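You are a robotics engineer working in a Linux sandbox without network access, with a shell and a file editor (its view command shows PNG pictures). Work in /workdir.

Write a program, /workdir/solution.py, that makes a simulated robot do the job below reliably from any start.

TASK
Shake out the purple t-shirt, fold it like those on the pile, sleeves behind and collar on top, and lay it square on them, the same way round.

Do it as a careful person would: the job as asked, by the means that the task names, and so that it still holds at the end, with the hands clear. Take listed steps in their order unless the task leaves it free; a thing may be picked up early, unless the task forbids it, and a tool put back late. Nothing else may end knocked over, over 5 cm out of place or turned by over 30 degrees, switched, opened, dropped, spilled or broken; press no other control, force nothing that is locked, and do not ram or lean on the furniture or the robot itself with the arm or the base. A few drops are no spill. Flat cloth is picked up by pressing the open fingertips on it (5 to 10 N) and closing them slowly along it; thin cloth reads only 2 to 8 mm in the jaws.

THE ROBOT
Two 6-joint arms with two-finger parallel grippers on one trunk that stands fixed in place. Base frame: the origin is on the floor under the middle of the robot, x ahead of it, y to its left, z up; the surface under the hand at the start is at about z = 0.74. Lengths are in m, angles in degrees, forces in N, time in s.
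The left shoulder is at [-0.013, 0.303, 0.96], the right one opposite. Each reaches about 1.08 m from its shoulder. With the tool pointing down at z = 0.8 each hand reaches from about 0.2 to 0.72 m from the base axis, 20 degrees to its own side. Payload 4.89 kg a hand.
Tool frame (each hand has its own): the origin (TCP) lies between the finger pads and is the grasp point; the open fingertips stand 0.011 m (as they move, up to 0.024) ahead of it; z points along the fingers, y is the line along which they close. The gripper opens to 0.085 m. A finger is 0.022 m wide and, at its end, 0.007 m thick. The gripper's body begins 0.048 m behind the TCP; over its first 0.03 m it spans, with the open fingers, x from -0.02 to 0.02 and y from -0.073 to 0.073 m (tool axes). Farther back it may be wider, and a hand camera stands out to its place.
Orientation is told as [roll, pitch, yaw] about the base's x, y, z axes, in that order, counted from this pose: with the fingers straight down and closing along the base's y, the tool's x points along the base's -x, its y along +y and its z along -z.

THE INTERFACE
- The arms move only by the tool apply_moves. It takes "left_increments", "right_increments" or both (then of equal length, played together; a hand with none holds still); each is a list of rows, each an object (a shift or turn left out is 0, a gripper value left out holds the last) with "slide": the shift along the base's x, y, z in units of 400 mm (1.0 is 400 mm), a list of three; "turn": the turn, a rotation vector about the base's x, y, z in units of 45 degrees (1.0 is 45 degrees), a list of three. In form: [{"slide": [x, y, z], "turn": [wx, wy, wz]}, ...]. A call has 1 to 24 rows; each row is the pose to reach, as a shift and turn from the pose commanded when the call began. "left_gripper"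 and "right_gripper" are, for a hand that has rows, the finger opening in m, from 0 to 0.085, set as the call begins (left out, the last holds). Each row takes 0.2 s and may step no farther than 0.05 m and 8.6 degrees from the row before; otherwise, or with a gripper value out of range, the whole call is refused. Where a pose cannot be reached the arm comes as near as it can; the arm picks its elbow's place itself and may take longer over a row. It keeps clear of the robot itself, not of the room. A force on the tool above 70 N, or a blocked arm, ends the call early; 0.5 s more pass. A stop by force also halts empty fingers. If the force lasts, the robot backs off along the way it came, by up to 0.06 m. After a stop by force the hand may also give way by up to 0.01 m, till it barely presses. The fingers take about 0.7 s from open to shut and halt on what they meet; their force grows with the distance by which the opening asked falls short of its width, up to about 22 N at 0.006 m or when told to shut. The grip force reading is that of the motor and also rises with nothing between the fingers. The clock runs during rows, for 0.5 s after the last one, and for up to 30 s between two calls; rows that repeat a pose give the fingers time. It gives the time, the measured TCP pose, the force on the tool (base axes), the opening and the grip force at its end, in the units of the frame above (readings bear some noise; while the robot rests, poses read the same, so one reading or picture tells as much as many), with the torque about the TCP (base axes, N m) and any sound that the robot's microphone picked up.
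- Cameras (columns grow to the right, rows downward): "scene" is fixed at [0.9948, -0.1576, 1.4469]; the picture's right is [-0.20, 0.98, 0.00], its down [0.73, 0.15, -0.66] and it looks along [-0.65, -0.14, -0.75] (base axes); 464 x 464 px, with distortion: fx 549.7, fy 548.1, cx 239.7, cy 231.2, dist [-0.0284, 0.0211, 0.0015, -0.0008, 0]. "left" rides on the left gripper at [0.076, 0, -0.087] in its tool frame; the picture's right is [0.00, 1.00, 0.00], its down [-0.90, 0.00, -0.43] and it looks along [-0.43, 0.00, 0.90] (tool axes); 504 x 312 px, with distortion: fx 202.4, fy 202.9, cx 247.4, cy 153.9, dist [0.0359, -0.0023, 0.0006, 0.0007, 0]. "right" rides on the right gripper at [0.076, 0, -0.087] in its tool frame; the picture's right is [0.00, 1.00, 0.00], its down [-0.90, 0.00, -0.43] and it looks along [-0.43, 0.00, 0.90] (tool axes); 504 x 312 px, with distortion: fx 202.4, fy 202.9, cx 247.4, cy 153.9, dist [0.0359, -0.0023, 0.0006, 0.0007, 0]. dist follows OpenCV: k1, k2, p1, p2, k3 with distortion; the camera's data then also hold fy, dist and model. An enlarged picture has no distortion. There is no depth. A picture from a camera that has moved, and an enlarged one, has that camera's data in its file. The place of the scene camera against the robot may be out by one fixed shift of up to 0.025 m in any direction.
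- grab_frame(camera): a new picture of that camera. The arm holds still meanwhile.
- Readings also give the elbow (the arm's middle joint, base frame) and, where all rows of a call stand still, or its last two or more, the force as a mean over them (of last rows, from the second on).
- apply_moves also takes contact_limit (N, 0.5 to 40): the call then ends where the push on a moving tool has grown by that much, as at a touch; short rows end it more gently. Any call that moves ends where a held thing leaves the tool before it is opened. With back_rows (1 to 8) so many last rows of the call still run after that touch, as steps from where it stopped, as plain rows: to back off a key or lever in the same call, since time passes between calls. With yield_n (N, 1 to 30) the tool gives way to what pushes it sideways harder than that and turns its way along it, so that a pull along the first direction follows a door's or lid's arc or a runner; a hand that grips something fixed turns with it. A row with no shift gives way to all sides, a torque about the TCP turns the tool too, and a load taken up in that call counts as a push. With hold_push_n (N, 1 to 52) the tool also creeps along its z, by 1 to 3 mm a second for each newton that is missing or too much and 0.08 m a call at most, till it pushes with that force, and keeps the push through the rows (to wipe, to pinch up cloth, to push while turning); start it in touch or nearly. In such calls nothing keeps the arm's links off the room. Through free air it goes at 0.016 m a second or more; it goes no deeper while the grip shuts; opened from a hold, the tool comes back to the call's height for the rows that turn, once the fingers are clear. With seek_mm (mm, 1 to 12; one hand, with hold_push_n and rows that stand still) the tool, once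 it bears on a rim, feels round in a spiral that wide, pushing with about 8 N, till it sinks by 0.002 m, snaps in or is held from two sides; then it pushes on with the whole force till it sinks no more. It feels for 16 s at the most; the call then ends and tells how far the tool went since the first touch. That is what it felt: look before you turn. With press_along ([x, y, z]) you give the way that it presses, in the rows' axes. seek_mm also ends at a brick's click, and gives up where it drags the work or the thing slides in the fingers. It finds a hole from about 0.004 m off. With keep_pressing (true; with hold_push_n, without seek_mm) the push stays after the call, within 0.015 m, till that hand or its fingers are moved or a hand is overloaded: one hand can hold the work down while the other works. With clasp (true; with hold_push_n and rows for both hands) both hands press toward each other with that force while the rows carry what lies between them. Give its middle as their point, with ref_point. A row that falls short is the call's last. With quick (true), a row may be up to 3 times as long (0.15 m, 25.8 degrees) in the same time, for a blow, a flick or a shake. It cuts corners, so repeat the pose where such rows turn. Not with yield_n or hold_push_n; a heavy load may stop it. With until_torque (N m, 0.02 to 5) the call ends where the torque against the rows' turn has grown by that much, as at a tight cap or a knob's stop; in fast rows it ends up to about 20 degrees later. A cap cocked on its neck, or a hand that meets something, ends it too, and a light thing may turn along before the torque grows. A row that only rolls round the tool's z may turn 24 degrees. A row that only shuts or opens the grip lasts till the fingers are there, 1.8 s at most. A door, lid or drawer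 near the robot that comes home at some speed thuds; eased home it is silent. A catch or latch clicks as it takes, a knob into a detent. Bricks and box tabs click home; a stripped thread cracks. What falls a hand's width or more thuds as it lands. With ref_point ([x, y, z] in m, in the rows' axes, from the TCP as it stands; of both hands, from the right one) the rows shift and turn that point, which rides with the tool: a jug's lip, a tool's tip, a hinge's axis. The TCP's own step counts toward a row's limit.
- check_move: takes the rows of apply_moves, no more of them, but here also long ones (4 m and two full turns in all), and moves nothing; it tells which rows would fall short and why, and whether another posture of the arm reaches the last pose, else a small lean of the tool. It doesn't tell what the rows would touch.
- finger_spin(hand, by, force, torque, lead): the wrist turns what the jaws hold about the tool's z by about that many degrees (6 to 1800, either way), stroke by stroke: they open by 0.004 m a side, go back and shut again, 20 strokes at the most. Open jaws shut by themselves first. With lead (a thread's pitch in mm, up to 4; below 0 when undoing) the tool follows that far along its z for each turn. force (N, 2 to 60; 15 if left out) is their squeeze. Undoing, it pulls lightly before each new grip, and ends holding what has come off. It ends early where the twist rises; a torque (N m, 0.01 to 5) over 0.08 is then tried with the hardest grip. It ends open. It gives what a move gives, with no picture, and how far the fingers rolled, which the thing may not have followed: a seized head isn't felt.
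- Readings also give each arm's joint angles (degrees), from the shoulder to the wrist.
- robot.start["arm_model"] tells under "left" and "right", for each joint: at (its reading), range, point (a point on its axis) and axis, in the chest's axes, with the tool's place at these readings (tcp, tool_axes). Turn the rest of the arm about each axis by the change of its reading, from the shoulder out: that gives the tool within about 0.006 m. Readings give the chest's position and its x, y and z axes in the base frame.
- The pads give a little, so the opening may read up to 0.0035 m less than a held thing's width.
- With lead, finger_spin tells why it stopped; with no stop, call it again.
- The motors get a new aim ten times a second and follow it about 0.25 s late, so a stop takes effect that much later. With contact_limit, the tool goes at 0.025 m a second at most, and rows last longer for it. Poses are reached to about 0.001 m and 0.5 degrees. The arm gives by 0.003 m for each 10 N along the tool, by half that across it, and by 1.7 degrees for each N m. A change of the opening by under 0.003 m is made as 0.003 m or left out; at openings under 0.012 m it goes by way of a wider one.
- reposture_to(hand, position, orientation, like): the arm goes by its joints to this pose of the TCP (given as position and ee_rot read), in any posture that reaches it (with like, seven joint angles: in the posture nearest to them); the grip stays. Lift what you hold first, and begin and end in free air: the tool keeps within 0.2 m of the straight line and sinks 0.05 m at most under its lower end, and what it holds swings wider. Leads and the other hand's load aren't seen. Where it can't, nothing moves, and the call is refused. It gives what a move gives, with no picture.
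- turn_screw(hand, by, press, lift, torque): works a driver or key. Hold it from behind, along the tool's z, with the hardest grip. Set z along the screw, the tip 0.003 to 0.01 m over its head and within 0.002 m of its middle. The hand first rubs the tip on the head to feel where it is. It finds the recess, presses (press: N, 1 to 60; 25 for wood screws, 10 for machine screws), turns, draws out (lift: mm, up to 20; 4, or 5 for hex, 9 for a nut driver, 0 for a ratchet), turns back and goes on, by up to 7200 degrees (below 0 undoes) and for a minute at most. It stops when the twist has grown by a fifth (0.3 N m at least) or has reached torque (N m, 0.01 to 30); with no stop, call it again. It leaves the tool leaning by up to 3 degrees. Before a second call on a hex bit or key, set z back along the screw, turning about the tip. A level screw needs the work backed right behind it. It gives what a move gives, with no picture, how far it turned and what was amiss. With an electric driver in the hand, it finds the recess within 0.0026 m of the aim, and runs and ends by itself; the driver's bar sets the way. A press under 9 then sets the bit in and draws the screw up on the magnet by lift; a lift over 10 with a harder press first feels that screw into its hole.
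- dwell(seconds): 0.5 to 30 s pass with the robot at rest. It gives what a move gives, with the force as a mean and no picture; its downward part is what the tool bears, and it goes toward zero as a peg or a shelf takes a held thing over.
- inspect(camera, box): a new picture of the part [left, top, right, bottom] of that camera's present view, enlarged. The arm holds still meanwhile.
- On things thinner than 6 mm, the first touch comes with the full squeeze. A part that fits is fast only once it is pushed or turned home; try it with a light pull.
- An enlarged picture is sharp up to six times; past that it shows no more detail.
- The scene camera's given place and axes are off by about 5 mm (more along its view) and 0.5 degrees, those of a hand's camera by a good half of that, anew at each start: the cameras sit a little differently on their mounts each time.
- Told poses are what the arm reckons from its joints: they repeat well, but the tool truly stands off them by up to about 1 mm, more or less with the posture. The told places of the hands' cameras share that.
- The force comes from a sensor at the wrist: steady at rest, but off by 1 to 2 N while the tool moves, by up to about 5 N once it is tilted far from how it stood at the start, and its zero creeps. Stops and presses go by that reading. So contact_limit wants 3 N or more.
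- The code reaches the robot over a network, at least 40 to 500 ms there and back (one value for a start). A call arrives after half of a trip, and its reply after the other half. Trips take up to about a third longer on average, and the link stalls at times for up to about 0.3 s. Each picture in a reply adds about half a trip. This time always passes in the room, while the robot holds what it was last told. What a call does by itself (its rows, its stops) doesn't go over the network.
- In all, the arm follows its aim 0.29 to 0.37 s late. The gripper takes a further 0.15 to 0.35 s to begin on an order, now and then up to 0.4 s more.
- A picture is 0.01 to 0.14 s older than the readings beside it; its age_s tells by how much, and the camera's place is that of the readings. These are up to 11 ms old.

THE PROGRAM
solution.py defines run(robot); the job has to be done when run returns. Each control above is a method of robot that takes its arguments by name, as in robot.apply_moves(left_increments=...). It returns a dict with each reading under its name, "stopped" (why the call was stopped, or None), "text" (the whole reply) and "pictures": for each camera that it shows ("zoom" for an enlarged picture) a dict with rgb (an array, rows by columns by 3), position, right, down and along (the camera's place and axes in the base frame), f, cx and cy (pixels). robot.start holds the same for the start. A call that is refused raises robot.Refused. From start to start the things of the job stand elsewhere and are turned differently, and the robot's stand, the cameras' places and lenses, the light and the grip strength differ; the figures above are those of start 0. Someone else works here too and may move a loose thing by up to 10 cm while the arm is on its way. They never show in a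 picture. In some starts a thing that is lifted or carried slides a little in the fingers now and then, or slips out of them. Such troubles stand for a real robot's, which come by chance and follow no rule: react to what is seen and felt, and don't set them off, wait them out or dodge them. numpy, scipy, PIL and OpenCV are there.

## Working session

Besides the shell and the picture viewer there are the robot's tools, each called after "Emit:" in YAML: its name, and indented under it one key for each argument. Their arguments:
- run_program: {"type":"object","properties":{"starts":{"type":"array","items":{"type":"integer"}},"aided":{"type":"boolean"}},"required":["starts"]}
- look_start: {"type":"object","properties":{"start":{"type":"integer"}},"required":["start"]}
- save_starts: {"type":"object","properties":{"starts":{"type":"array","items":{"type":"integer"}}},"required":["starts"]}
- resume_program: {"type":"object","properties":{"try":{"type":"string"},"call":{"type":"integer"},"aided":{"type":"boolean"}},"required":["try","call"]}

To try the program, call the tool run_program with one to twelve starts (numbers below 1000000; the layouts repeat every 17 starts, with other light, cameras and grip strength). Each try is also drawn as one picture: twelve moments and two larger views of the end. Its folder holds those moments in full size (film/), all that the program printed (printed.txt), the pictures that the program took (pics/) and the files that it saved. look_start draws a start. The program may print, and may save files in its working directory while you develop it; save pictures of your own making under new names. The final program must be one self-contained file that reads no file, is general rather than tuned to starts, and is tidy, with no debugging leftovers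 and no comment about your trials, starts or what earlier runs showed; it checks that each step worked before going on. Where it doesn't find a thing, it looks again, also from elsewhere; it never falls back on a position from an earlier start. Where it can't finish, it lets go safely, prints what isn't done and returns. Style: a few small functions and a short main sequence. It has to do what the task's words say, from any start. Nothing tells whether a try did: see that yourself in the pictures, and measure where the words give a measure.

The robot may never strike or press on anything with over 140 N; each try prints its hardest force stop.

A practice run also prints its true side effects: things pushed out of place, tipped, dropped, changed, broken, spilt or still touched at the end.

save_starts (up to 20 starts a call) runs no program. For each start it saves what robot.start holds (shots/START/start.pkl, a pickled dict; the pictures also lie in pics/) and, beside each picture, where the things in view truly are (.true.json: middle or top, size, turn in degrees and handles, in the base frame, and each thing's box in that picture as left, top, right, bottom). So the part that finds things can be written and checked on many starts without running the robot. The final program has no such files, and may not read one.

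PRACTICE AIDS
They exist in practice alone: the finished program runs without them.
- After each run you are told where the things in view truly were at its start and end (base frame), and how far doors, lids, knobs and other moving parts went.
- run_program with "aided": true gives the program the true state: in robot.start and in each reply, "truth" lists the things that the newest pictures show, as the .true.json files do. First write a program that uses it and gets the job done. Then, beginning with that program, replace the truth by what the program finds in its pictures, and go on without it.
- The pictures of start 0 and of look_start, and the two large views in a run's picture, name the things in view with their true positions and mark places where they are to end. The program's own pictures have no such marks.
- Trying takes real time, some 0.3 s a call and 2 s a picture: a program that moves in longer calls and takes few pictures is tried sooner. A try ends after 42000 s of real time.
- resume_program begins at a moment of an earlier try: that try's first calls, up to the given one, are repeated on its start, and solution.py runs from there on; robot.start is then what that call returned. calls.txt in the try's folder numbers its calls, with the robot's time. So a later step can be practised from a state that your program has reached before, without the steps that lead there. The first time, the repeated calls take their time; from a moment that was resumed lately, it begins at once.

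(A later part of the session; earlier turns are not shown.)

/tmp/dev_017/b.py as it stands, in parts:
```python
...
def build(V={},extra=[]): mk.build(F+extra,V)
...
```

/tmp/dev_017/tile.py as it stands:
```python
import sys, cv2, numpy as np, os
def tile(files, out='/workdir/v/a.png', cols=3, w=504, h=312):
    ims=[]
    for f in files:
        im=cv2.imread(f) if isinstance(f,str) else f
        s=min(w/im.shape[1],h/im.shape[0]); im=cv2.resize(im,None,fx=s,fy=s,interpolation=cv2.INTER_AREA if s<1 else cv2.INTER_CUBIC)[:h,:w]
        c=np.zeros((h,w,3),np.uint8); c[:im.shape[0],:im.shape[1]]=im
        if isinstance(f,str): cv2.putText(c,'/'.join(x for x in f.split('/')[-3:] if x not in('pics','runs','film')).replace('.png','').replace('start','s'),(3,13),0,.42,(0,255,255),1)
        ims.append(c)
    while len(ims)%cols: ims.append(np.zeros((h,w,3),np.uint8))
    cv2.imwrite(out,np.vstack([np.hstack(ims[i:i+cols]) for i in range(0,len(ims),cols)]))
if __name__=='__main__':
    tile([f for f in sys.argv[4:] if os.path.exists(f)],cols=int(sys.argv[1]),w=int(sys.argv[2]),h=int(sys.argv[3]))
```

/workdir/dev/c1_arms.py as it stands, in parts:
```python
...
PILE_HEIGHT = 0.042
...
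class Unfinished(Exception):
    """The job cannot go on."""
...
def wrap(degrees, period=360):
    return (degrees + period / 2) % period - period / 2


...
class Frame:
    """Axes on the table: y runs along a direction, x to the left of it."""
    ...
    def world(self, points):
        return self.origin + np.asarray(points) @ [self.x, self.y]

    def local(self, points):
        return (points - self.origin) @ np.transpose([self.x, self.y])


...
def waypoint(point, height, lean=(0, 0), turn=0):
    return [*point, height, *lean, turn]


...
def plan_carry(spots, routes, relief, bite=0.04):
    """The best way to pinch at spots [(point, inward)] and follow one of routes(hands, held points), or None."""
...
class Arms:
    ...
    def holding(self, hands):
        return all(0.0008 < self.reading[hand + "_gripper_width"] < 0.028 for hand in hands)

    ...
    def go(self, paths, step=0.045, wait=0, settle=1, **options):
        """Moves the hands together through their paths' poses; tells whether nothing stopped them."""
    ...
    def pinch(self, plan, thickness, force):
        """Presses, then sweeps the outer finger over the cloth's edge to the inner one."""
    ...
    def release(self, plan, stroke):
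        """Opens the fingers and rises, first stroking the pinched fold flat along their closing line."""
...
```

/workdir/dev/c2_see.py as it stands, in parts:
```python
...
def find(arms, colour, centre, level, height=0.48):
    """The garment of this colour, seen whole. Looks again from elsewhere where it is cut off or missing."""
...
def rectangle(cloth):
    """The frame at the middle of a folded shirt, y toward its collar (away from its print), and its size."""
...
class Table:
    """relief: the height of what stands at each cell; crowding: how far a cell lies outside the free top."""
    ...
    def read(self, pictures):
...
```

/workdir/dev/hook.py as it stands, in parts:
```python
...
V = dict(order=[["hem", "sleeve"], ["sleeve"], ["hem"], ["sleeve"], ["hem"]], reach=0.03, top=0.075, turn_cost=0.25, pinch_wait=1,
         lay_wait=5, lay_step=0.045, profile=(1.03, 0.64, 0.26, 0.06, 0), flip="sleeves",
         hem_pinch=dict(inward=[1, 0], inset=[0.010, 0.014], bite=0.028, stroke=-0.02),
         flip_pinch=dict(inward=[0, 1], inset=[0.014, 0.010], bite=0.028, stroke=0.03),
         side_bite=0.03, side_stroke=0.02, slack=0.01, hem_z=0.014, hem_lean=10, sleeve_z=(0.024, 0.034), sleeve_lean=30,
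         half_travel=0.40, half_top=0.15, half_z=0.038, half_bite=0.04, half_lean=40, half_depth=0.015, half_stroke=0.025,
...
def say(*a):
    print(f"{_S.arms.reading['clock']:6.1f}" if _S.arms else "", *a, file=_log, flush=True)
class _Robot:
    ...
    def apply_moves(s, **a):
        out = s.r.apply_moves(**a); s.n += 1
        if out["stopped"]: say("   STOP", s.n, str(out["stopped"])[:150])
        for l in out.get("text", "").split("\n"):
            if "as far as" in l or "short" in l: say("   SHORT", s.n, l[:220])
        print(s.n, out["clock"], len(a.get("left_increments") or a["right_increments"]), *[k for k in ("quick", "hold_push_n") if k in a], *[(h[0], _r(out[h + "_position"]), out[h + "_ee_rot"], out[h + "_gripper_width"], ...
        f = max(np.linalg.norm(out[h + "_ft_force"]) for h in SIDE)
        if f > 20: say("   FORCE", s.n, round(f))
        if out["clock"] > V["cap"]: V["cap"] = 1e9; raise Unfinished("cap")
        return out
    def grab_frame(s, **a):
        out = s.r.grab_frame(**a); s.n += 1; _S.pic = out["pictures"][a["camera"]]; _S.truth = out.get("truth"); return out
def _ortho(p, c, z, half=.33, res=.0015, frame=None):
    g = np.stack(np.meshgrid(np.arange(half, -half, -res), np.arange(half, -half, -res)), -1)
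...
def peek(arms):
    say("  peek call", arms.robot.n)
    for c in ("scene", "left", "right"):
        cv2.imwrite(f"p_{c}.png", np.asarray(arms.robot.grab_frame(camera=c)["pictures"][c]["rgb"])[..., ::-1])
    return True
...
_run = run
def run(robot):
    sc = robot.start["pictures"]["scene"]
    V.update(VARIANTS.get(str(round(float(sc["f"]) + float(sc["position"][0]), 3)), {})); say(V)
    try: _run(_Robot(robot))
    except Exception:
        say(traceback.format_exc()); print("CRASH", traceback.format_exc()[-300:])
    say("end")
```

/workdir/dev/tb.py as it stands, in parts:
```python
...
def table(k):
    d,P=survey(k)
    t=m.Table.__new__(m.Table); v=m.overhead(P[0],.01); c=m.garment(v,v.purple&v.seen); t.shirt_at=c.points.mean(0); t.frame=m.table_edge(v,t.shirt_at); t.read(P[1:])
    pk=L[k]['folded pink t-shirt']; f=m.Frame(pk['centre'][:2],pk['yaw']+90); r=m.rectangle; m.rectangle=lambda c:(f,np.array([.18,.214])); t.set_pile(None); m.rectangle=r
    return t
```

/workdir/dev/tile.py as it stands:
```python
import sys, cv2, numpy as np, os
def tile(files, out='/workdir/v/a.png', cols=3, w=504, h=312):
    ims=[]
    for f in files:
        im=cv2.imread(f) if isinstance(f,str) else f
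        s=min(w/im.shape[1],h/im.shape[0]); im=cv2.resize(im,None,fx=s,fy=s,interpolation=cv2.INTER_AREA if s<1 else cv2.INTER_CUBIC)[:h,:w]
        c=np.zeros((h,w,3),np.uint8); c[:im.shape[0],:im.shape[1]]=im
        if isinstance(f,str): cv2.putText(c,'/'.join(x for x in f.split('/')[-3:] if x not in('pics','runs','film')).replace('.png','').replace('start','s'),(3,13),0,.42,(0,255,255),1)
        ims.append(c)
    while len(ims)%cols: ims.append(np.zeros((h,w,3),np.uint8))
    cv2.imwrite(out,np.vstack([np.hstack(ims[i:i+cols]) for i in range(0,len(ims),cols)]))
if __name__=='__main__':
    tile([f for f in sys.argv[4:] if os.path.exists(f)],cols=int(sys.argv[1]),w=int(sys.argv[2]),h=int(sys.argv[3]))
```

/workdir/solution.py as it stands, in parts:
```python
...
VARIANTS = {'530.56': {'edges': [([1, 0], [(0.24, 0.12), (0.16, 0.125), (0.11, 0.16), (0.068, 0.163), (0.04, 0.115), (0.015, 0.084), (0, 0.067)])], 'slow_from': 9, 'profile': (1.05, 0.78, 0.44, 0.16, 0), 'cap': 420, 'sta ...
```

View /workdir/v/b.png

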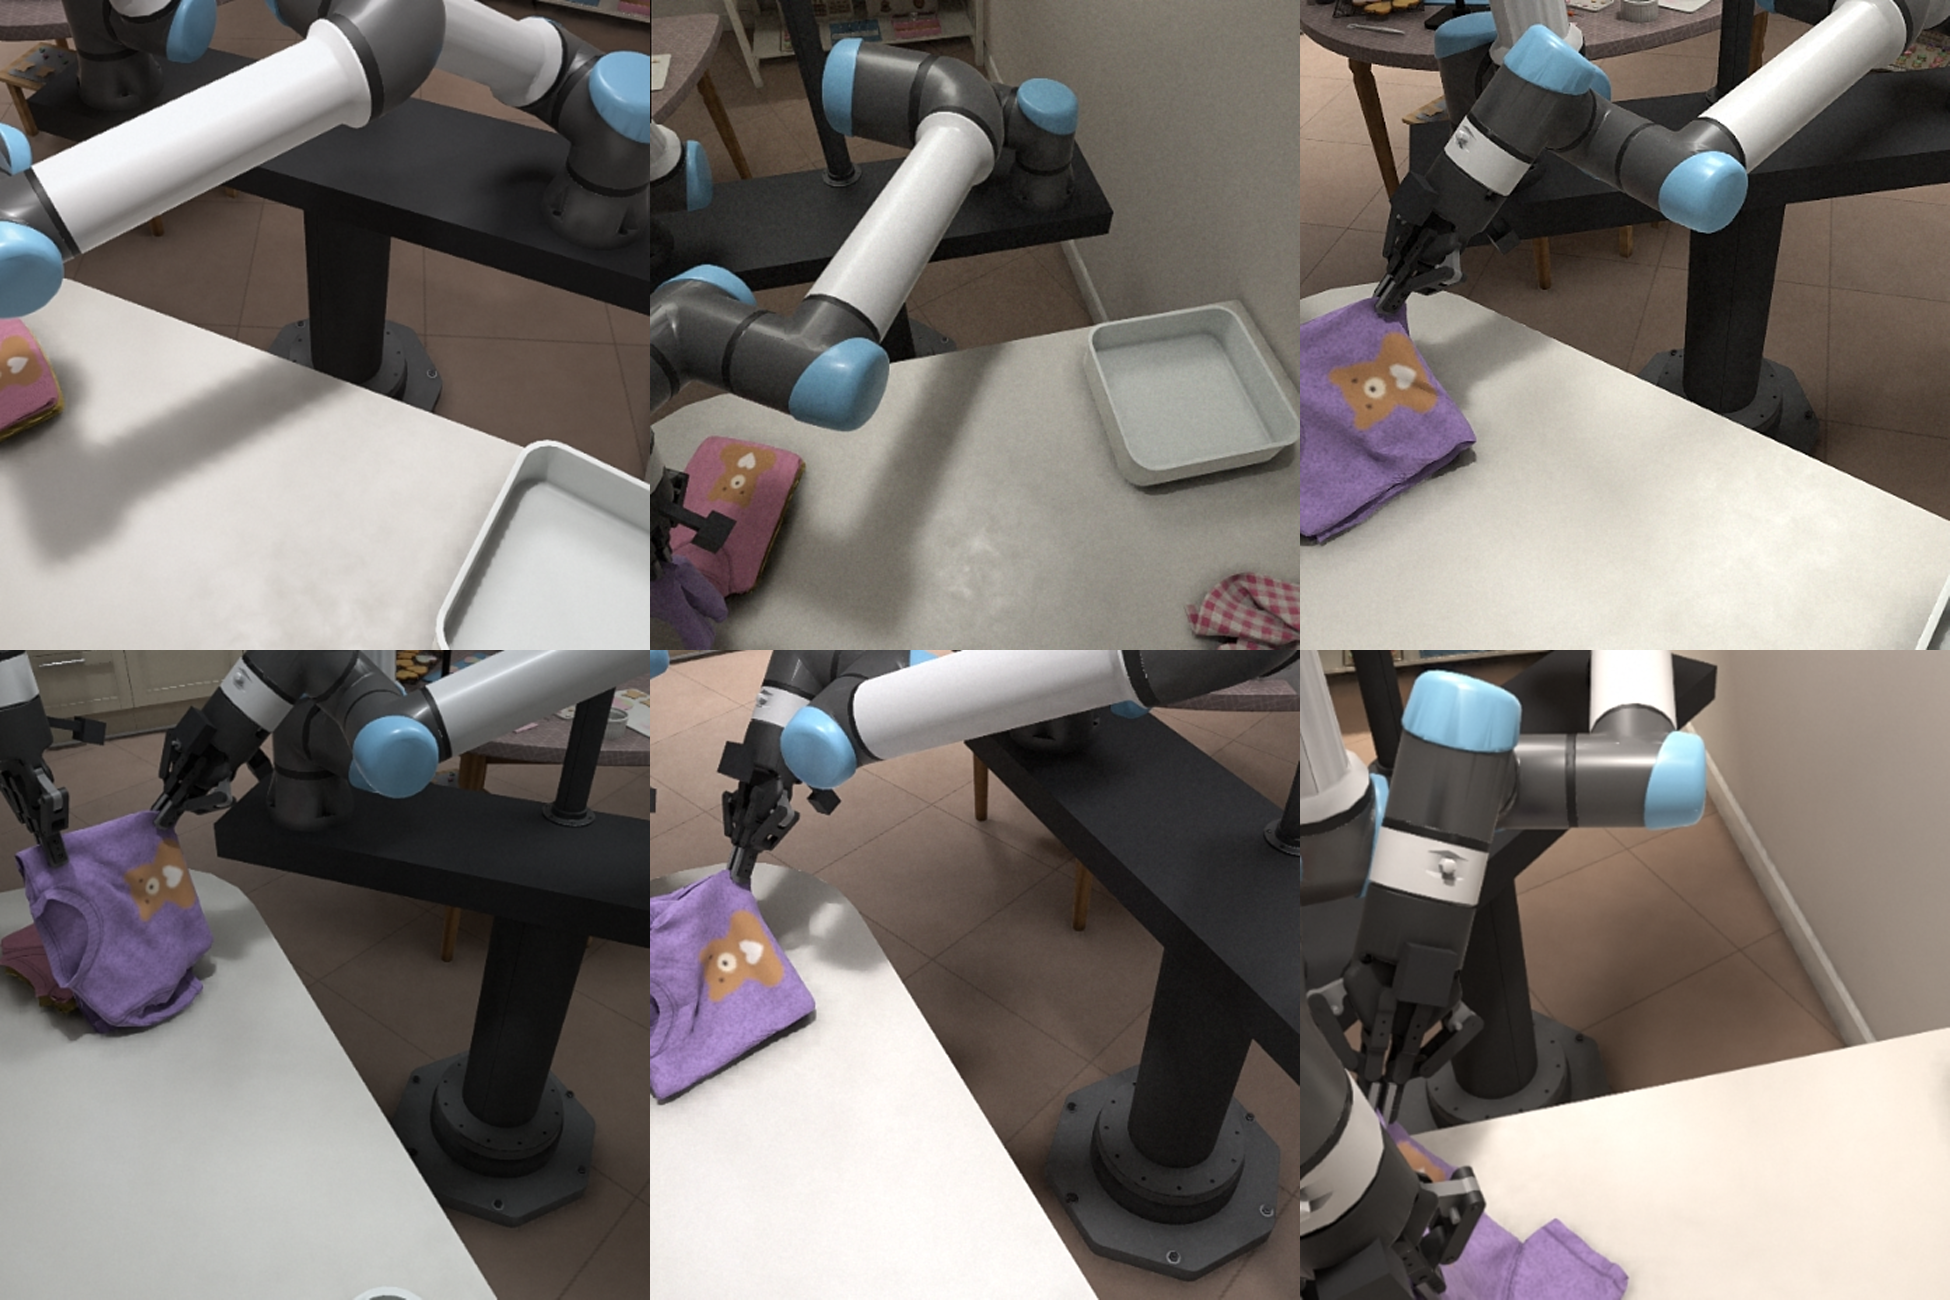

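```bash
cd /workdir; for s in 34 38 46 42; do echo == $s; sed "s/{'centre.*//" runs/019_start$s/log.txt | cut -c1-200 | grep -E "see |rect|plan_st|half|pinch" | tail -14; done; cat dev/mk.py; cat dev/mocks.sh; sed -n 1,200p dev/mock2.py; ls runs/019_start34 runs/019_start34/pics | head -80
```

```text
== 34
 281.4   rect [0.45, -0.653] -64.0 [0.18, 0.213] extent [[-0.092, -0.109], [0.094, 0.114]]
 281.4 plan_stacking call 113
 281.4 plan_stacking call 113
 281.4 plan_staging call 113
 292.5   pinch True ('right', 0.0069, [0.021, 0.012, 0.009], [-2.3, -2.4, 11.6]) ('left', 0.0073, [0.022, 0.011, 0.01], [-1.5, -1.6, 12.8])
 310.5   see purple 12 call 124 [0.649, -0.396] area 0.0415 emblem 36 whole True 
 310.5   rect [0.649, -0.395] -64.0 [0.205, 0.205] extent [[-0.105, -0.105], [0.106, 0.11]]
 312.8   see pink 12 call 126 [0.451, -0.655] area 0.0382 emblem 55 whole True 
 312.8   rect [0.45, -0.654] -64.0 [0.18, 0.213] extent [[-0.092, -0.109], [0.094, 0.114]]
 312.8 plan_stacking call 126
 312.8 plan_stacking call 126
 327.6   pinch True ('right', 0.004, [0.023, 0.01, 0.009], [-2.2, -2.2, 12.2]) ('left', 0.0033, [0.021, 0.01, 0.013], [-2.2, -0.8, 13.3])
 354.8   see purple 13 call 142 [0.466, -0.64] area 0.0402 emblem 39 whole True 
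 354.8   rect [0.467, -0.639] -60.0 [0.197, 0.207] extent [[-0.102, -0.106], [0.1, 0.111]]
== 38
 288.2   rect [0.437, -0.67] -32.0 [0.177, 0.21] extent [[-0.091, -0.108], [0.091, 0.112]]
 288.2 plan_stacking call 118
 288.2 plan_stacking call 118
 288.2 plan_staging call 118
 304.9   pinch True ('right', 0.0099, [0.016, 0.018, 0.008], [-1.0, -2.1, 12.2]) ('left', 0.0067, [0.015, 0.018, 0.009], [-0.5, -2.2, 11.8])
 320.9   see purple 13 call 129 [0.708, -0.341] area 0.0399 emblem 33 whole True 
 320.9   rect [0.706, -0.338] -35.0 [0.201, 0.206] extent [[-0.105, -0.107], [0.112, 0.11]]
 323.2   see pink 13 call 131 [0.437, -0.671] area 0.0369 emblem 52 whole True 
 323.2   rect [0.436, -0.67] -33.0 [0.177, 0.21] extent [[-0.09, -0.108], [0.092, 0.113]]
 323.2 plan_stacking call 131
 323.2 plan_stacking call 131
 343.1   pinch True ('right', 0.0088, [0.015, 0.02, 0.008], [-1.2, -1.5, 12.0]) ('left', 0.0048, [0.014, 0.019, 0.012], [-1.1, -1.5, 12.0])
 367.4   see purple 14 call 147 [0.452, -0.623] area 0.0541 emblem 36 whole True 
 367.4   rect [0.458, -0.608] -31.0 [0.289, 0.219] extent [[-0.15, -0.116], [0.164, 0.121]]
== 46
 317.2   rect [0.471, -0.58] -22.0 [0.177, 0.21] extent [[-0.091, -0.108], [0.091, 0.113]]
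 317.2 plan_stacking call 124
 317.2 plan_stacking call 124
 317.2 plan_staging call 124
 329.9   pinch True ('right', 0.0073, [0.018, 0.019, 0.007], [-2.2, -2.3, 12.6]) ('left', 0.0073, [0.016, 0.017, 0.009], [-0.6, -2.5, 10.8])
 344.4   see purple 13 call 133 [0.752, -0.226] area 0.0402 emblem 30 whole True 
 344.4   rect [0.752, -0.225] -23.0 [0.206, 0.197] extent [[-0.105, -0.102], [0.108, 0.105]]
 347.0   see pink 13 call 135 [0.472, -0.581] area 0.0371 emblem 53 whole True 
 347.0   rect [0.472, -0.58] -23.0 [0.177, 0.211] extent [[-0.091, -0.108], [0.092, 0.112]]
 347.0 plan_stacking call 135
 347.0 plan_stacking call 135
 366.0   pinch True ('right', 0.0068, [0.01, 0.022, 0.009], [-1.6, -2.7, 12.5]) ('left', 0.006, [0.009, 0.021, 0.013], [-2.7, -2.6, 13.1])
 388.3   see purple 14 call 149 [0.472, -0.555] area 0.0471 emblem 34 whole True 
 388.3   rect [0.473, -0.55] -15.0 [0.242, 0.209] extent [[-0.126, -0.108], [0.13, 0.114]]
== 42
 272.1   rect [0.406, -0.58] -22.0 [0.176, 0.21] extent [[-0.09, -0.108], [0.091, 0.112]]
 272.1 plan_stacking call 106
 272.1 plan_stacking call 106
 272.1 plan_staging call 106
 288.2   pinch True ('right', 0.0083, [0.019, 0.016, 0.009], [-2.8, -2.1, 12.5]) ('left', 0.0044, [0.018, 0.015, 0.011], [-1.4, 0.0, 10.7])
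 304.1   see purple 12 call 117 [0.688, -0.291] area 0.0409 emblem 33 whole True 
 304.1   rect [0.691, -0.292] -24.0 [0.196, 0.212] extent [[-0.105, -0.109], [0.102, 0.116]]
 306.6   see pink 12 call 119 [0.407, -0.581] area 0.0368 emblem 51 whole True 
 306.6   rect [0.406, -0.581] -22.0 [0.176, 0.21] extent [[-0.09, -0.108], [0.091, 0.112]]
 306.6 plan_stacking call 119
 306.6 plan_stacking call 119
 322.5   pinch True ('right', 0.0048, [0.011, 0.022, 0.01], [-1.4, -3.5, 12.8]) ('left', 0.0041, [0.01, 0.021, 0.014], [-1.0, -0.9, 12.2])
 351.9   see purple 13 call 134 [0.397, -0.561] area 0.0449 emblem 33 whole True 
 351.9   rect [0.399, -0.558] -18.0 [0.213, 0.229] extent [[-0.109, -0.121], [0.116, 0.123]]
import pickle
def key(k):
    sc=pickle.load(open(f'/workdir/shots/{k}/start.pkl','rb'))['pictures']['scene']; return str(round(float(sc['f'])+float(sc['position'][0]),3))
def build(files,V):
    D={key(k):dict(v,start=k) for k,v in V.items()}; assert len(D)==len(V)
    open('/workdir/solution.py','w').write(''.join(open('/workdir/dev/'+f).read() for f in files)+'VARIANTS = '+repr(D)+'\n'); print(list(V))
export OMP_NUM_THREADS=1; cd /workdir
(for k in "$@"; do python3 dev/mock2.py $k; done > /tmp/m1.txt 2>&1 ) & ( for k in "$@"; do python3 dev/mock2.py $k up; done > /tmp/m2.txt 2>&1); wait; cat /tmp/m1.txt /tmp/m2.txt | tr -d "'" | sort -n -s -k1,1
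"""kinematic mock: real survey pictures, then a scripted drawn shirt; checks planners and bugs"""
import sys, os, glob, pickle, json, time, numpy as np, cv2, importlib.util
sys.path.insert(0,'/workdir/dev'); import geo, mock1; from lay import L
from scipy.spatial.transform import Rotation as Rot
FLAT=mock1.FLAT; R0=mock1.R0
k=int(sys.argv[1]); os.makedirs(f'/tmp/mock/{k}{"u"*(len(sys.argv)>2)}',exist_ok=True); os.chdir(f'/tmp/mock/{k}{"u"*(len(sys.argv)>2)}')
sp=importlib.util.spec_from_file_location('m','/workdir/solution.py'); m=importlib.util.module_from_spec(sp); sp.loader.exec_module(m)
from surv import survey; d,P=survey(k)
pk=L[k]['folded pink t-shirt']; PILE=m.Frame(pk['centre'][:2],pk['yaw']+90); RECT=np.array([(.09,-.11),(.09,.11),(-.09,.11),(-.09,-.11)])
W=dict(poly=None,frame=None,bear=None,q=list(P))
class Robot(mock1.Robot):
    def apply_moves(s,**a): return dict(super().apply_moves(**a),stopped=None,text='')
    def grab_frame(s,camera):
        if camera=='scene': return dict(pictures={camera:s.start['pictures'][camera]})
        if W['q']: return dict(pictures={camera:W['q'].pop(0)})
        p=dict(s.start['pictures'][camera]); R=Rot.from_euler('xyz',s.st[camera+'_ee_rot'],degrees=True).as_matrix()@R0
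        p.update(position=s.st[camera+'_position']+R@[.076,0,-.087],right=R@[0,1,0],down=R@[-.903,0,-.43],along=R@[-.43,0,.903])
        im=np.full((312,504,3),170,np.uint8)
        def draw(f,q,z,c):
            q=np.vstack([np.linspace(a,b,8) for a,b in zip(q,np.roll(q,-1,0))])
            cv2.fillPoly(im,[np.nan_to_num(geo.project(p,np.c_[f.world(q),np.full(len(q),.74+z)])).round().astype(np.int32)],c)
        B=RECT*.3+[0,-.06]; draw(PILE,RECT,.03,(200,110,150)); draw(PILE,B,.03,(200,130,60))
        if W['poly'] is None:
            if m._S.tag=='' and W.get('pile'): return dict(pictures={camera:P[0]})
            W['pile']=1
        else:
            draw(W['frame'],W['poly'],.008,(135,100,180))
            if W['bear'] is not None: draw(W['frame'],B+W['bear'],.008,(200,130,60))
        p['rgb']=im; return dict(pictures={camera:p})
def after(name,fn):
    f=getattr(m,name)
    def g(*a,**k):
        t=time.time(); o=f(*a,**k); fn(o,*a); (not o or time.time()-t>5) and print(f'{name}:{bool(o)}:{time.time()-t:.0f}s',end=' '); return o
    setattr(m,name,g)
def drawn(o,*a):
    if o: W.update(frame=o,poly=np.array([(0,-.03),(.04,.02),(.09,.2),(.06,.36),(0,.47),(-.07,.35),(-.05,.2),(-.03,.02)]),bear=None)
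def tips(o,*a):
    if o: W.update(frame=m.Frame(o.world([0,.33]),o.angle+180),poly=np.minimum(FLAT,[1,.36]),bear=np.array([0,.25]) if len(sys.argv)>2 and len(a)<5 else None)
def hem(o,*a):
    if o: W.update(frame=m.Frame(o.world([0,-.015]),o.angle),poly=FLAT*[1,1]-np.outer(FLAT[:,0]*(abs(FLAT[:,0])>.22),[.1,0]),bear=None); print('lay',round(m.wrap(o.angle-a[1].frame.angle)),a[1].frame.local(o.origin).round(2),end=' ')
after('draw_out',drawn); after('lay_by_tips',tips); after('lay_by_hem',hem)
_c=m.Arms.carry; _ps=m.plan_staging
def ps(*a): o=_ps(*a); W['goal']=a[2]; return o
m.plan_staging=ps
def carry(s,plan,*a,**k):
    o=_c(s,plan,*a,**k); t=m._S.tag
    if t in('side','half','staged','placed'): print(t,plan and (''.join(h[0] for h in plan.paths),round(plan.cost))+((round(list(plan.paths.values())[0][-1,5]-list(plan.paths.values())[0][0,5]),[int(m.norm(p[-1,3:5])) for p in plan.paths.values()]) if t in('staged','placed') else ()),end=' ')
    if o and t=='side':
        q=np.vstack([np.linspace(a,b,6) for a,b in zip(W['poly'],np.roll(W['poly'],-1,0))]) if len(W['poly'])<20 else W['poly']
        for p in plan.pinches.values():
            x,y=W['frame'].local(p.spot); side=np.sign(x); z=(q[:,1]<.17) if y<.16 else q[:,1]>=.17; q[z&(side*q[:,0]>.092),0]=side*.092
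        W['poly']=q
    if o and t=='half': W.update(frame=m.Frame(W['frame'].world([0,.1]),W['frame'].angle+180),poly=RECT,bear=np.zeros(2))
    if o and t=='staged': W.update(frame=W['goal'])
    if o and t=='placed': W.update(frame=PILE)
    return o
m.Arms.carry=carry
r=Robot(int(d.split('start')[1]) if os.path.exists('/workdir/shots/'+d.split('start')[1]) else k,None); r.start['pictures']={c:geo.load(f'{d}/pics/000_{c}.png') for c in ('scene','left','right')}
print(k,end=' '); m.run(r); print('clock',r.st['clock'])
runs/019_start34:
calls.txt
film
film.png
log.txt
p_left.png
p_right.png
p_scene.png
pics
poses.txt
printed.txt
solution.py
v01_.png
v02_.png
v03_draw.png
v04_tips.png
v05_hem.png
v06_tips.png
v07_hem.png
v08_side.png
v09_side.png
v10_side.png
v11_half.png
v12_staged.png
v13_placed.png
w11_half.png
w12_staged.png
w13_placed.png

runs/019_start34/pics:
000_left.json
000_left.png
000_right.json
000_right.png
000_scene.json
000_scene.png
002_right.json
002_right.png
004_right.json
004_right.png
007_right.json
007_right.png
009_right.json
009_right.png
012_right.json
012_right.png
015_right.json
015_right.png
031_right.json
031_right.png
046_right.json
046_right.png
066_right.json
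066_right.png
069_right.json
069_right.png
084_right.json
084_right.png
098_right.json
098_right.png
109_right.json
109_right.png
120_right.json
120_right.png
130_right.json
130_right.png
142_right.json
142_right.png
144_right.json
144_right.png
156_right.json
156_right.png
158_right.json
158_right.png
166_scene.json
166_scene.png
167_left.json
167_left.png
168_right.json
168_right.png
```

```bash
cd /workdir; python3 dev/tile.py 8 245 245 $(for s in 34 46 205 44 32 33 38 42 37; do ls runs/019_start$s/w*.png; done)
```

```text
(no output)
```

View /workdir/v/a.png

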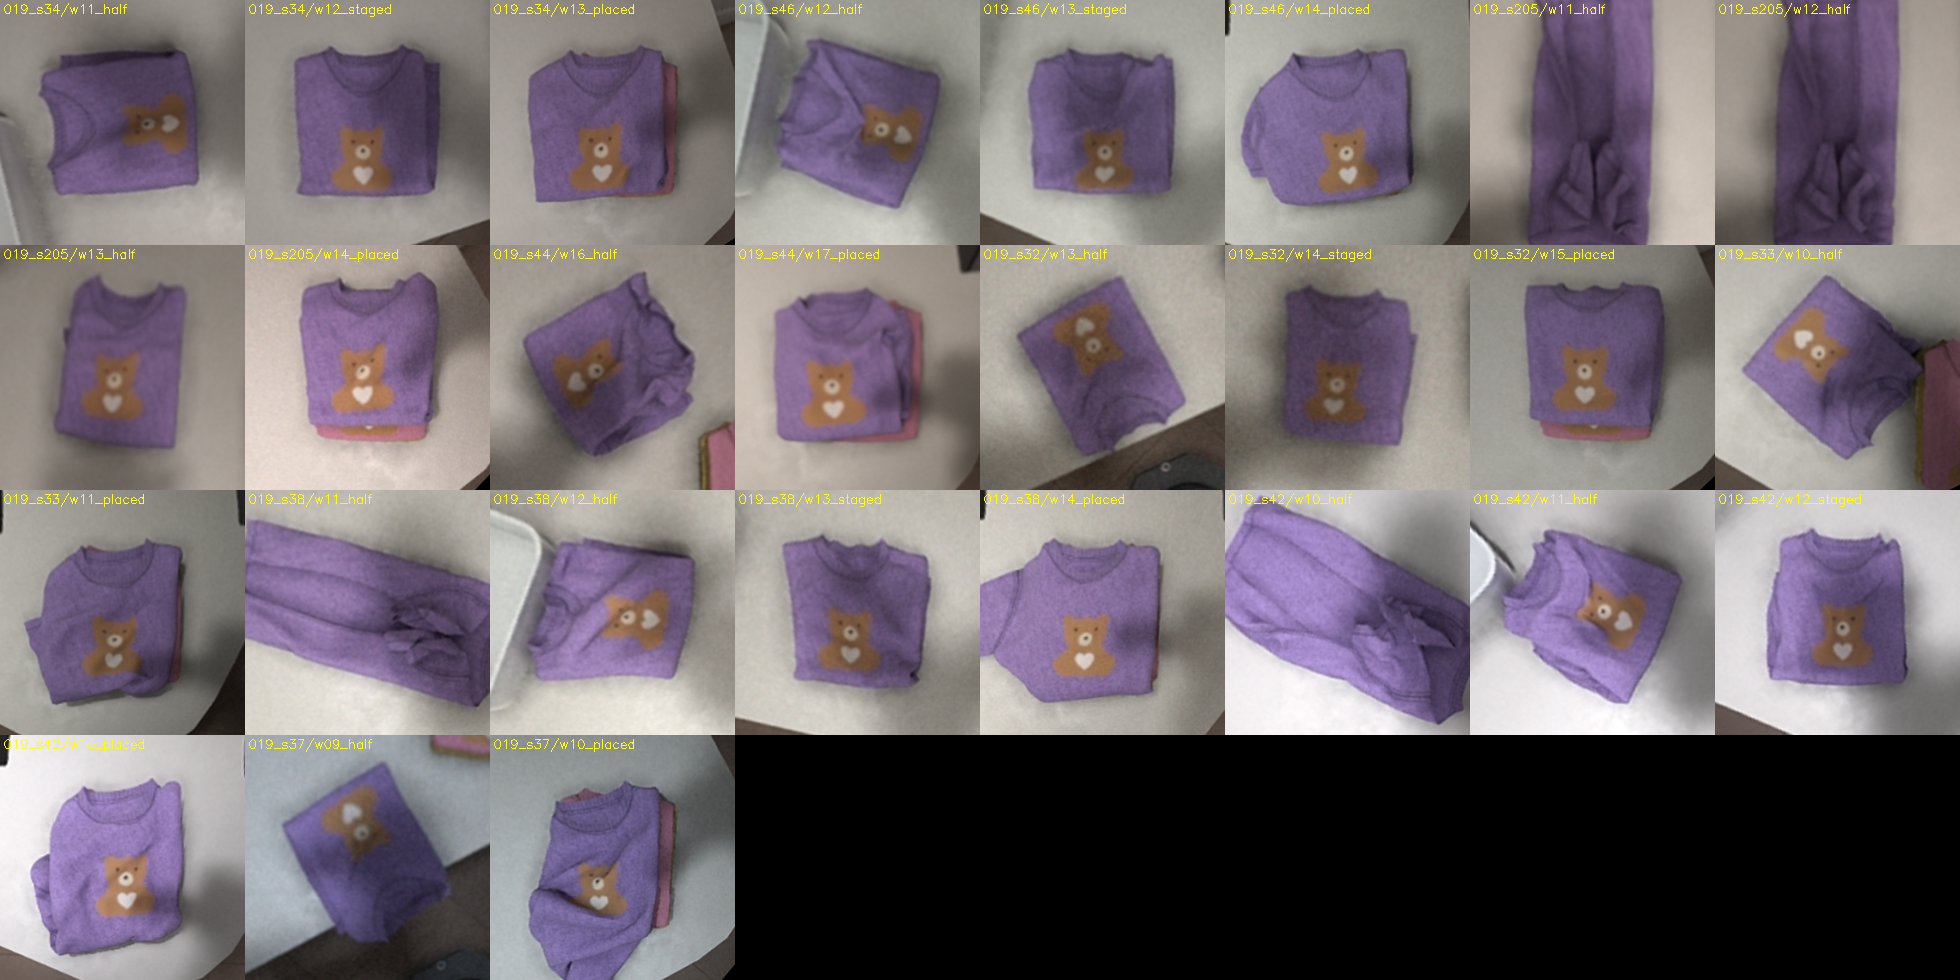

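```bash
cd /workdir; for s in 34 205 32 44 46 42; do echo == $s; grep -E "see |rect" runs/019_start$s/log.txt | tail -8 | cut -c1-330; done; cat runs/019_start32/printed.txt; sed -n 120,128p runs/019_start34/calls.txt
```

```text
== 34
 281.4   see pink 11 call 113 [0.451, -0.654] area 0.0382 emblem 55 whole True {'centre': [0.453, -0.656, 0.771], 'size': [0.189, 0.229, 0.021], 'yaw': -153.0, 'tilt': 0, 'foot_top_z': [0.761, 0.782]}
 281.4   rect [0.45, -0.653] -64.0 [0.18, 0.213] extent [[-0.092, -0.109], [0.094, 0.114]]
 310.5   see purple 12 call 124 [0.649, -0.396] area 0.0415 emblem 36 whole True {'centre': [0.648, -0.383, 0.754], 'corners': [[0.779, -0.429, 0.762], [0.693, -0.259, 0.764], [0.521, -0.352, 0.757], [0.596, -0.52, 0.742]], 'top_z': 0.777, 'own_corners': [[0.748, -0.434, 0.753], [0.629, -0.506, 0.754], [0.586, -0.386, 0.75], [0.
 310.5   rect [0.649, -0.395] -64.0 [0.205, 0.205] extent [[-0.105, -0.105], [0.106, 0.11]]
 312.8   see pink 12 call 126 [0.451, -0.655] area 0.0382 emblem 55 whole True {'centre': [0.453, -0.656, 0.771], 'size': [0.189, 0.229, 0.021], 'yaw': -153.0, 'tilt': 0, 'foot_top_z': [0.761, 0.782]}
 312.8   rect [0.45, -0.654] -64.0 [0.18, 0.213] extent [[-0.092, -0.109], [0.094, 0.114]]
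 354.8   see purple 13 call 142 [0.466, -0.64] area 0.0402 emblem 39 whole True {'centre': [0.469, -0.629, 0.791], 'corners': [[0.599, -0.659, 0.776], [0.497, -0.501, 0.802], [0.344, -0.604, 0.796], [0.428, -0.77, 0.794]], 'top_z': 0.818, 'own_corners': [[0.581, -0.657, 0.769], [0.447, -0.766, 0.79], [0.414, -0.641, 0.787], [0.5
 354.8   rect [0.467, -0.639] -60.0 [0.197, 0.207] extent [[-0.102, -0.106], [0.1, 0.111]]
== 205
 285.6   see purple 11 call 106 [0.73, 0.094] area 0.0669 emblem 0 whole True {'centre': [0.724, 0.095, 0.749], 'corners': [[0.944, 0.065, 0.744], [0.626, 0.264, 0.744], [0.529, 0.12, 0.749], [0.863, -0.091, 0.749]], 'top_z': 0.787, 'own_corners': [[0.939, 0.059, 0.751], [0.888, -0.034, 0.759], [0.638, 0.086, 0.767], [0.662, 0.1
 308.3   see purple 12 call 114 [0.733, 0.094] area 0.0662 emblem 0 whole True {'centre': [0.726, 0.096, 0.749], 'corners': [[0.945, 0.065, 0.744], [0.625, 0.263, 0.745], [0.538, 0.115, 0.75], [0.863, -0.091, 0.749]], 'top_z': 0.787, 'own_corners': [[0.94, 0.059, 0.751], [0.889, -0.034, 0.759], [0.644, 0.088, 0.768], [0.663, 0.1
 336.2   see purple 13 call 123 [0.908, -0.018] area 0.0381 emblem 30 whole True {'centre': [0.903, -0.019, 0.755], 'corners': [[1.041, -0.021, 0.749], [0.88, 0.112, 0.756], [0.77, -0.026, 0.747], [0.951, -0.15, 0.775]], 'top_z': 0.779, 'own_corners': [[1.001, 0.017, 0.752], [0.942, -0.072, 0.751], [0.861, -0.089, 0.75], [0.922,
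 336.2   rect [0.911, -0.018] -37.0 [0.17, 0.23] extent [[-0.088, -0.117], [0.089, 0.122]]
 339.4   see pink 13 call 125 [0.685, -0.237] area 0.0385 emblem 52 whole True {'centre': [0.685, -0.235, 0.771], 'size': [0.189, 0.229, 0.021], 'yaw': -121.0, 'tilt': 0, 'foot_top_z': [0.761, 0.782]}
 339.4   rect [0.684, -0.237] -30.0 [0.181, 0.214] extent [[-0.095, -0.109], [0.093, 0.114]]
 373.0   see purple 14 call 138 [0.698, -0.249] area 0.0397 emblem 39 whole True {'centre': [0.692, -0.246, 0.798], 'corners': [[0.832, -0.213, 0.784], [0.652, -0.12, 0.794], [0.57, -0.273, 0.803], [0.741, -0.381, 0.779]], 'top_z': 0.821, 'own_corners': [[0.803, -0.193, 0.785], [0.728, -0.292, 0.792], [0.679, -0.335, 0.787], [0.
 373.0   rect [0.698, -0.248] -30.0 [0.192, 0.212] extent [[-0.101, -0.11], [0.102, 0.119]]
== 32
 340.7   see pink 13 call 134 [0.618, -0.226] area 0.0376 emblem 54 whole True {'centre': [0.621, -0.225, 0.771], 'size': [0.189, 0.229, 0.021], 'yaw': -115.0, 'tilt': 0, 'foot_top_z': [0.761, 0.782]}
 340.7   rect [0.617, -0.225] -24.0 [0.179, 0.212] extent [[-0.093, -0.108], [0.092, 0.113]]
 376.3   see purple 14 call 145 [0.715, 0.04] area 0.0378 emblem 34 whole True {'centre': [0.713, 0.04, 0.755], 'corners': [[0.852, 0.076, 0.759], [0.668, 0.162, 0.761], [0.582, 0.019, 0.777], [0.773, -0.084, 0.749]], 'top_z': 0.79, 'own_corners': [[0.811, 0.03, 0.755], [0.755, -0.025, 0.75], [0.713, -0.024, 0.752], [0.77, 0.059
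 376.3   rect [0.714, 0.04] -27.0 [0.18, 0.211] extent [[-0.098, -0.109], [0.095, 0.113]]
 379.0   see pink 14 call 147 [0.618, -0.225] area 0.0376 emblem 54 whole True {'centre': [0.621, -0.225, 0.771], 'size': [0.189, 0.229, 0.021], 'yaw': -115.0, 'tilt': 0, 'foot_top_z': [0.761, 0.782]}
 379.0   rect [0.617, -0.225] -24.0 [0.178, 0.212] extent [[-0.093, -0.108], [0.092, 0.113]]
 410.6   see purple 15 call 160 [0.631, -0.234] area 0.0395 emblem 42 whole True {'centre': [0.634, -0.233, 0.796], 'corners': [[0.77, -0.181, 0.787], [0.586, -0.11, 0.799], [0.506, -0.266, 0.806], [0.686, -0.36, 0.783]], 'top_z': 0.818, 'own_corners': [[0.726, -0.235, 0.785], [0.686, -0.294, 0.792], [0.648, -0.295, 0.791], [0.6
 410.6   rect [0.629, -0.233] -25.0 [0.195, 0.205] extent [[-0.101, -0.106], [0.103, 0.107]]
== 44
 300.8   see purple 14 call 125 [0.766, 0.164] area 0.0832 emblem 0 whole True {'centre': [0.749, 0.175, 0.75], 'corners': [[0.995, 0.206, 0.742], [0.643, 0.343, 0.754], [0.547, 0.194, 0.757], [0.893, -0.018, 0.752]], 'top_z': 0.783, 'own_corners': [[0.993, 0.199, 0.752], [0.899, 0.016, 0.765], [0.643, 0.17, 0.761], [0.697, 0.23
 321.4   see purple 15 call 134 [0.759, 0.159] area 0.0798 emblem 0 whole True {'centre': [0.751, 0.168, 0.749], 'corners': [[0.991, 0.117, 0.753], [0.65, 0.342, 0.756], [0.55, 0.197, 0.757], [0.885, -0.027, 0.751]], 'top_z': 0.782, 'own_corners': [[0.974, 0.098, 0.769], [0.893, 0.007, 0.766], [0.644, 0.171, 0.761], [0.705, 0.22
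 342.5   see purple 16 call 143 [0.866, 0.086] area 0.0418 emblem 30 whole True {'centre': [0.866, 0.094, 0.756], 'corners': [[1.007, 0.079, 0.763], [0.875, 0.224, 0.75], [0.738, 0.083, 0.758], [0.854, -0.038, 0.749]], 'top_z': 0.794, 'own_corners': [[0.956, 0.059, 0.745], [0.87, -0.004, 0.753], [0.748, 0.065, 0.757], [0.921, 0.
 342.5   rect [0.866, 0.084] -45.0 [0.207, 0.207] extent [[-0.107, -0.107], [0.106, 0.109]]
 345.2   see pink 16 call 145 [0.74, -0.169] area 0.037 emblem 51 whole True {'centre': [0.744, -0.173, 0.771], 'size': [0.189, 0.229, 0.021], 'yaw': -76.0, 'tilt': 0, 'foot_top_z': [0.761, 0.782]}
 345.2   rect [0.739, -0.169] 15.0 [0.176, 0.211] extent [[-0.091, -0.108], [0.091, 0.112]]
 375.9   see purple 17 call 158 [0.733, -0.148] area 0.0399 emblem 38 whole True {'centre': [0.726, -0.147, 0.79], 'corners': [[0.844, -0.222, 0.783], [0.8, -0.024, 0.761], [0.612, -0.087, 0.774], [0.664, -0.259, 0.796]], 'top_z': 0.828, 'own_corners': [[0.795, -0.074, 0.786], [0.819, -0.193, 0.792], [0.698, -0.259, 0.805], [0.7
 375.9   rect [0.735, -0.149] 18.0 [0.197, 0.208] extent [[-0.103, -0.106], [0.101, 0.11]]
== 46
 317.2   see pink 12 call 124 [0.472, -0.581] area 0.0371 emblem 52 whole True {'centre': [0.477, -0.58, 0.771], 'size': [0.189, 0.229, 0.021], 'yaw': -113.0, 'tilt': 0, 'foot_top_z': [0.761, 0.782]}
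 317.2   rect [0.471, -0.58] -22.0 [0.177, 0.21] extent [[-0.091, -0.108], [0.091, 0.113]]
 344.4   see purple 13 call 133 [0.752, -0.226] area 0.0402 emblem 30 whole True {'centre': [0.747, -0.22, 0.754], 'corners': [[0.802, -0.355, 0.751], [0.875, -0.168, 0.748], [0.703, -0.096, 0.756], [0.625, -0.281, 0.759]], 'top_z': 0.783, 'own_corners': [[0.862, -0.199, 0.746], [0.812, -0.313, 0.746], [0.779, -0.281, 0.746], [0
 344.4   rect [0.752, -0.225] -23.0 [0.206, 0.197] extent [[-0.105, -0.102], [0.108, 0.105]]
 347.0   see pink 13 call 135 [0.472, -0.581] area 0.0371 emblem 53 whole True {'centre': [0.477, -0.58, 0.771], 'size': [0.189, 0.229, 0.021], 'yaw': -113.0, 'tilt': 0, 'foot_top_z': [0.761, 0.782]}
 347.0   rect [0.472, -0.58] -23.0 [0.177, 0.211] extent [[-0.091, -0.108], [0.092, 0.112]]
 388.3   see purple 14 call 149 [0.472, -0.555] area 0.0471 emblem 34 whole True {'centre': [0.47, -0.551, 0.782], 'corners': [[0.53, -0.694, 0.794], [0.594, -0.473, 0.747], [0.463, -0.404, 0.742], [0.355, -0.626, 0.805]], 'top_z': 0.822, 'own_corners': [[0.594, -0.481, 0.742], [0.542, -0.656, 0.787], [0.507, -0.622, 0.787], [0.
 388.3   rect [0.473, -0.55] -15.0 [0.242, 0.209] extent [[-0.126, -0.108], [0.13, 0.114]]
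== 42
 272.1   see pink 11 call 106 [0.407, -0.581] area 0.0367 emblem 51 whole True {'centre': [0.412, -0.58, 0.771], 'size': [0.189, 0.229, 0.021], 'yaw': -113.0, 'tilt': 0, 'foot_top_z': [0.761, 0.782]}
 272.1   rect [0.406, -0.58] -22.0 [0.176, 0.21] extent [[-0.09, -0.108], [0.091, 0.112]]
 304.1   see purple 12 call 117 [0.688, -0.291] area 0.0409 emblem 33 whole True {'centre': [0.684, -0.287, 0.754], 'corners': [[0.748, -0.41, 0.752], [0.817, -0.249, 0.748], [0.634, -0.161, 0.759], [0.557, -0.34, 0.754]], 'top_z': 0.782, 'own_corners': [[0.769, -0.242, 0.746], [0.733, -0.35, 0.751], [0.71, -0.322, 0.747], [0.72
 304.1   rect [0.691, -0.292] -24.0 [0.196, 0.212] extent [[-0.105, -0.109], [0.102, 0.116]]
 306.6   see pink 12 call 119 [0.407, -0.581] area 0.0368 emblem 51 whole True {'centre': [0.412, -0.58, 0.771], 'size': [0.189, 0.229, 0.021], 'yaw': -113.0, 'tilt': 0, 'foot_top_z': [0.761, 0.782]}
 306.6   rect [0.406, -0.581] -22.0 [0.176, 0.21] extent [[-0.09, -0.108], [0.091, 0.112]]
 351.9   see purple 13 call 134 [0.397, -0.561] area 0.0449 emblem 33 whole True {'centre': [0.385, -0.543, 0.794], 'corners': [[0.477, -0.697, 0.794], [0.519, -0.524, 0.781], [0.307, -0.439, 0.796], [0.281, -0.613, 0.803]], 'top_z': 0.831, 'own_corners': [[0.446, -0.452, 0.765], [0.395, -0.484, 0.788], [0.437, -0.566, 0.789], [
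 351.9   rect [0.399, -0.558] -18.0 [0.213, 0.229] extent [[-0.109, -0.121], [0.116, 0.123]]
120 300.9 s apply_moves
121 302.7 s apply_moves
122 308.8 s apply_moves
123 310.5 s apply_moves
124 310.6 s grab_frame
125 312.8 s apply_moves
126 312.9 s grab_frame
127 320.7 s apply_moves
128 321.6 s apply_moves
```

```bash
cd /workdir; cp -r dev /tmp/dev_019; python3 - <<'E'
import re
s=open('dev/hook.py').read()
s=s.replace('''        if out["clock"] > V["cap"]: V["cap"] = 1e9; raise Unfinished("cap")
''','')
s=s.replace('''    def grab_frame(s, **a):
''','''    def grab_frame(s, **a):
        if _S.arms.reading["clock"] > V["cap"] and a["camera"] != "scene" and not _S.arms.holding(["left"]) and not _S.arms.holding(["right"]): V["cap"] = 1e9; raise Unfinished("cap")
''')
s=s.replace('''    sc = robot.start["pictures"]["scene"]
    V.update(VARIANTS.get(str(round(float(sc["f"]) + float(sc["position"][0]), 3)), {})); say(V)
    try: _run(_Robot(robot))''','''    sc = robot.start["pictures"].get("scene")
    V.update(VARIANTS.get(str(round(float(sc["f"]) + float(sc["position"][0]), 3)), {}) if sc else {}); say(V)
    try: globals().get("experiment", _run)(_Robot(robot))''')
s=s.replace('''        cv2.imwrite(f"p_{c}.png"''','''        cv2.imwrite(f"p{_S.k:02d}_{arms.robot.n}_{c}.png"''')
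open('dev/hook.py','w').write(s)
E
cat > dev/x2.py <<'E'
def plan_hang(table, package, goal, size, places, pull, bite):
    """fold edge hold; places: x of the holds"""
    inward = np.array([0, 1.0])
    def way(hand, local, turn):
        hang, low = size[1] / 2 - local[1], pull[-1][1]
        start = goal.world([0, pull[0][0] * hang])
        top = low + pull[0][1] * hang
        points = [waypoint(package.world(local + [0, 0.03]), 0.07)]
        for k in (0.1, 0.3, 0.55, 0.8, 1):
            frame = Frame(package.origin + k * (start - package.origin), package.angle + k * turn)
            points.append(waypoint(frame.world(local + [0, 0.06 * (1 - k)]), min(0.12 + 0.4 * k, top), turn=k * turn))
        for short, height in pull[1:-1] + [(0, 0)]:
            points.append(waypoint(goal.world(local + [0, short * hang]), low + height * hang, -V["stack_lean"] * goal.y * (1 - 0.7 * short), turn))
        return points
    def routes(hands, held):
        least = wrap(goal.angle - package.angle)
        yield 0, [way(hand, local, least) for hand, local in zip(hands, package.local(held))]
    spots = [[x, -(size[1] / 2 - bite / 2 + 0.006)] for x in places]
    return plan_carry([(package.world(spot), package.y) for spot in spots], routes, table.relief, bite)

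HANG = [(1.0, 1.02), (0.95, 0.86), (0.62, 0.70), (0.31, 0.42), (0.125, 0.19), (0, 0.067)]
def experiment(robot):
    V["cap"] = 1e9
    arms = Arms(robot); table = Table(arms); _S.tag = "staged"
    cloth = find(arms, "purple", table.shirt_at, 0.02)
    package, size = rectangle(cloth)
    goal = Frame(table.pile.world([0, -0.012]), table.pile.angle)
    plan = plan_hang(table, package, goal, size, [0], HANG, 0.05)
    _S.tag = "placed"
    held = arms.pinch(plan, 0.014, 12)
    def fol(index, **o): return arms.go({h: p[index] for h, p in plan.paths.items()}, **o)
    fol(slice(1, 4), step=0.035); peek(arms); fol(slice(4, 7), step=0.035); fol(slice(7, None), step=0.02, wait=3)
    arms.release(plan, -0.02)
    rectangle(find(arms, "purple", table.pile.origin, PILE_HEIGHT + 0.02, height=0.36))
E
python3 -c "
import sys; sys.path.insert(0,'/workdir/dev'); import b; b.build({},['x2.py'])"
```

```text
[]
```

Emit:
resume_program:
  try: "019_start34"
  call: 124
  aided: true

```text
start 34: the program ran to its end; ended at 355 s after 26 calls; force stops 0; side effects: none; picture: runs/020_start34/film.png
truly, at the start (base frame, m): purple t-shirt middle [0.731, -0.352, 0.775], its own corners (two of the hem, then the upper outer ends) [[0.767, -0.326, 0.741], [0.746, -0.375, 0.742], [0.656, -0.44, 0.741], [0.718, -0.283, 0.741]], the middle of its top edge [0.71, -0.372, 0.796], 18% lying open; folded pink t-shirt middle [0.453, -0.656, 0.771], turned -153.0 degrees; folded yellow t-shirt middle [0.45, -0.659, 0.75], turned -154.0 degrees
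truly, at the end (base frame, m): purple t-shirt middle [0.45, -0.647, 0.802], its own corners (two of the hem, then the upper outer ends) [[0.519, -0.729, 0.811], [0.472, -0.741, 0.794], [0.407, -0.649, 0.791], [0.506, -0.622, 0.793]], the middle of its top edge [0.473, -0.749, 0.82], 23% lying open; folded pink t-shirt middle [0.453, -0.656, 0.771], turned -153.0 degrees; folded yellow t-shirt middle [0.45, -0.659, 0.75], turned -154.0 degrees
```

```bash
ls /workdir/runs | tail -3
```

```text
019_start46
019_start74
020_start34
```

```bash
cd /workdir; sed "s/{'centre.*//" runs/020_start34/log.txt | cut -c1-260 | tail -14; python3 dev/tile.py 3 520 400 runs/020_start34/p*.png runs/020_start34/w*.png
```

```text
 {'order': [['hem', 'sleeve'], ['sleeve'], ['hem'], ['sleeve'], ['hem']], 'reach': 0.03, 'top': 0.075, 'turn_cost': 0.25, 'pinch_wait': 1, 'lay_wait': 5, 'lay_step': 0.045, 'profile': (1.03, 0.64, 0.26, 0.06, 0), 'flip': 'sleeves', 'hem_pinch': {'inward': [1, 
 312.4   see purple 1 call 2 [0.65, -0.395] area 0.0421 emblem 36 whole True 
 322.6   see pink 1 call 10 [0.452, -0.654] area 0.0383 emblem 55 whole True 
 322.6   rect [0.451, -0.653] -63.0 [0.18, 0.214] extent [[-0.094, -0.109], [0.093, 0.114]]
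 325.1   see purple 2 call 12 [0.648, -0.395] area 0.0408 emblem 36 whole True 
 325.1   rect [0.647, -0.395] -63.0 [0.203, 0.204] extent [[-0.104, -0.105], [0.104, 0.109]]
 325.1   plan [[0.609, -0.321]] (6, []) cpu 4.6
 325.1       right closing -63 from [0.609, -0.321, 0.0, 0.0, 0.0, 27.0] to [0.42, -0.591, 0.067, -17.025, 33.413, 27.0] leans [0, 0, 0, 0, 0, 0, 7, 15, 22, 30, 38, 38]
 337.9   pinch True ('right', 0.0076, [0.012, -0.021, 0.007], [-0.2, 2.7, 12.4])
 340.9   peek call 17
 348.5   release ('right', 0.0069, [0.0, 0.001, 0.001])
 354.6   see purple 3 call 26 [0.453, -0.658] area 0.0342 emblem 35 whole True 
 354.6   rect [0.453, -0.658] -63.0 [0.169, 0.211] extent [[-0.086, -0.109], [0.088, 0.118]]
 354.6 end
```

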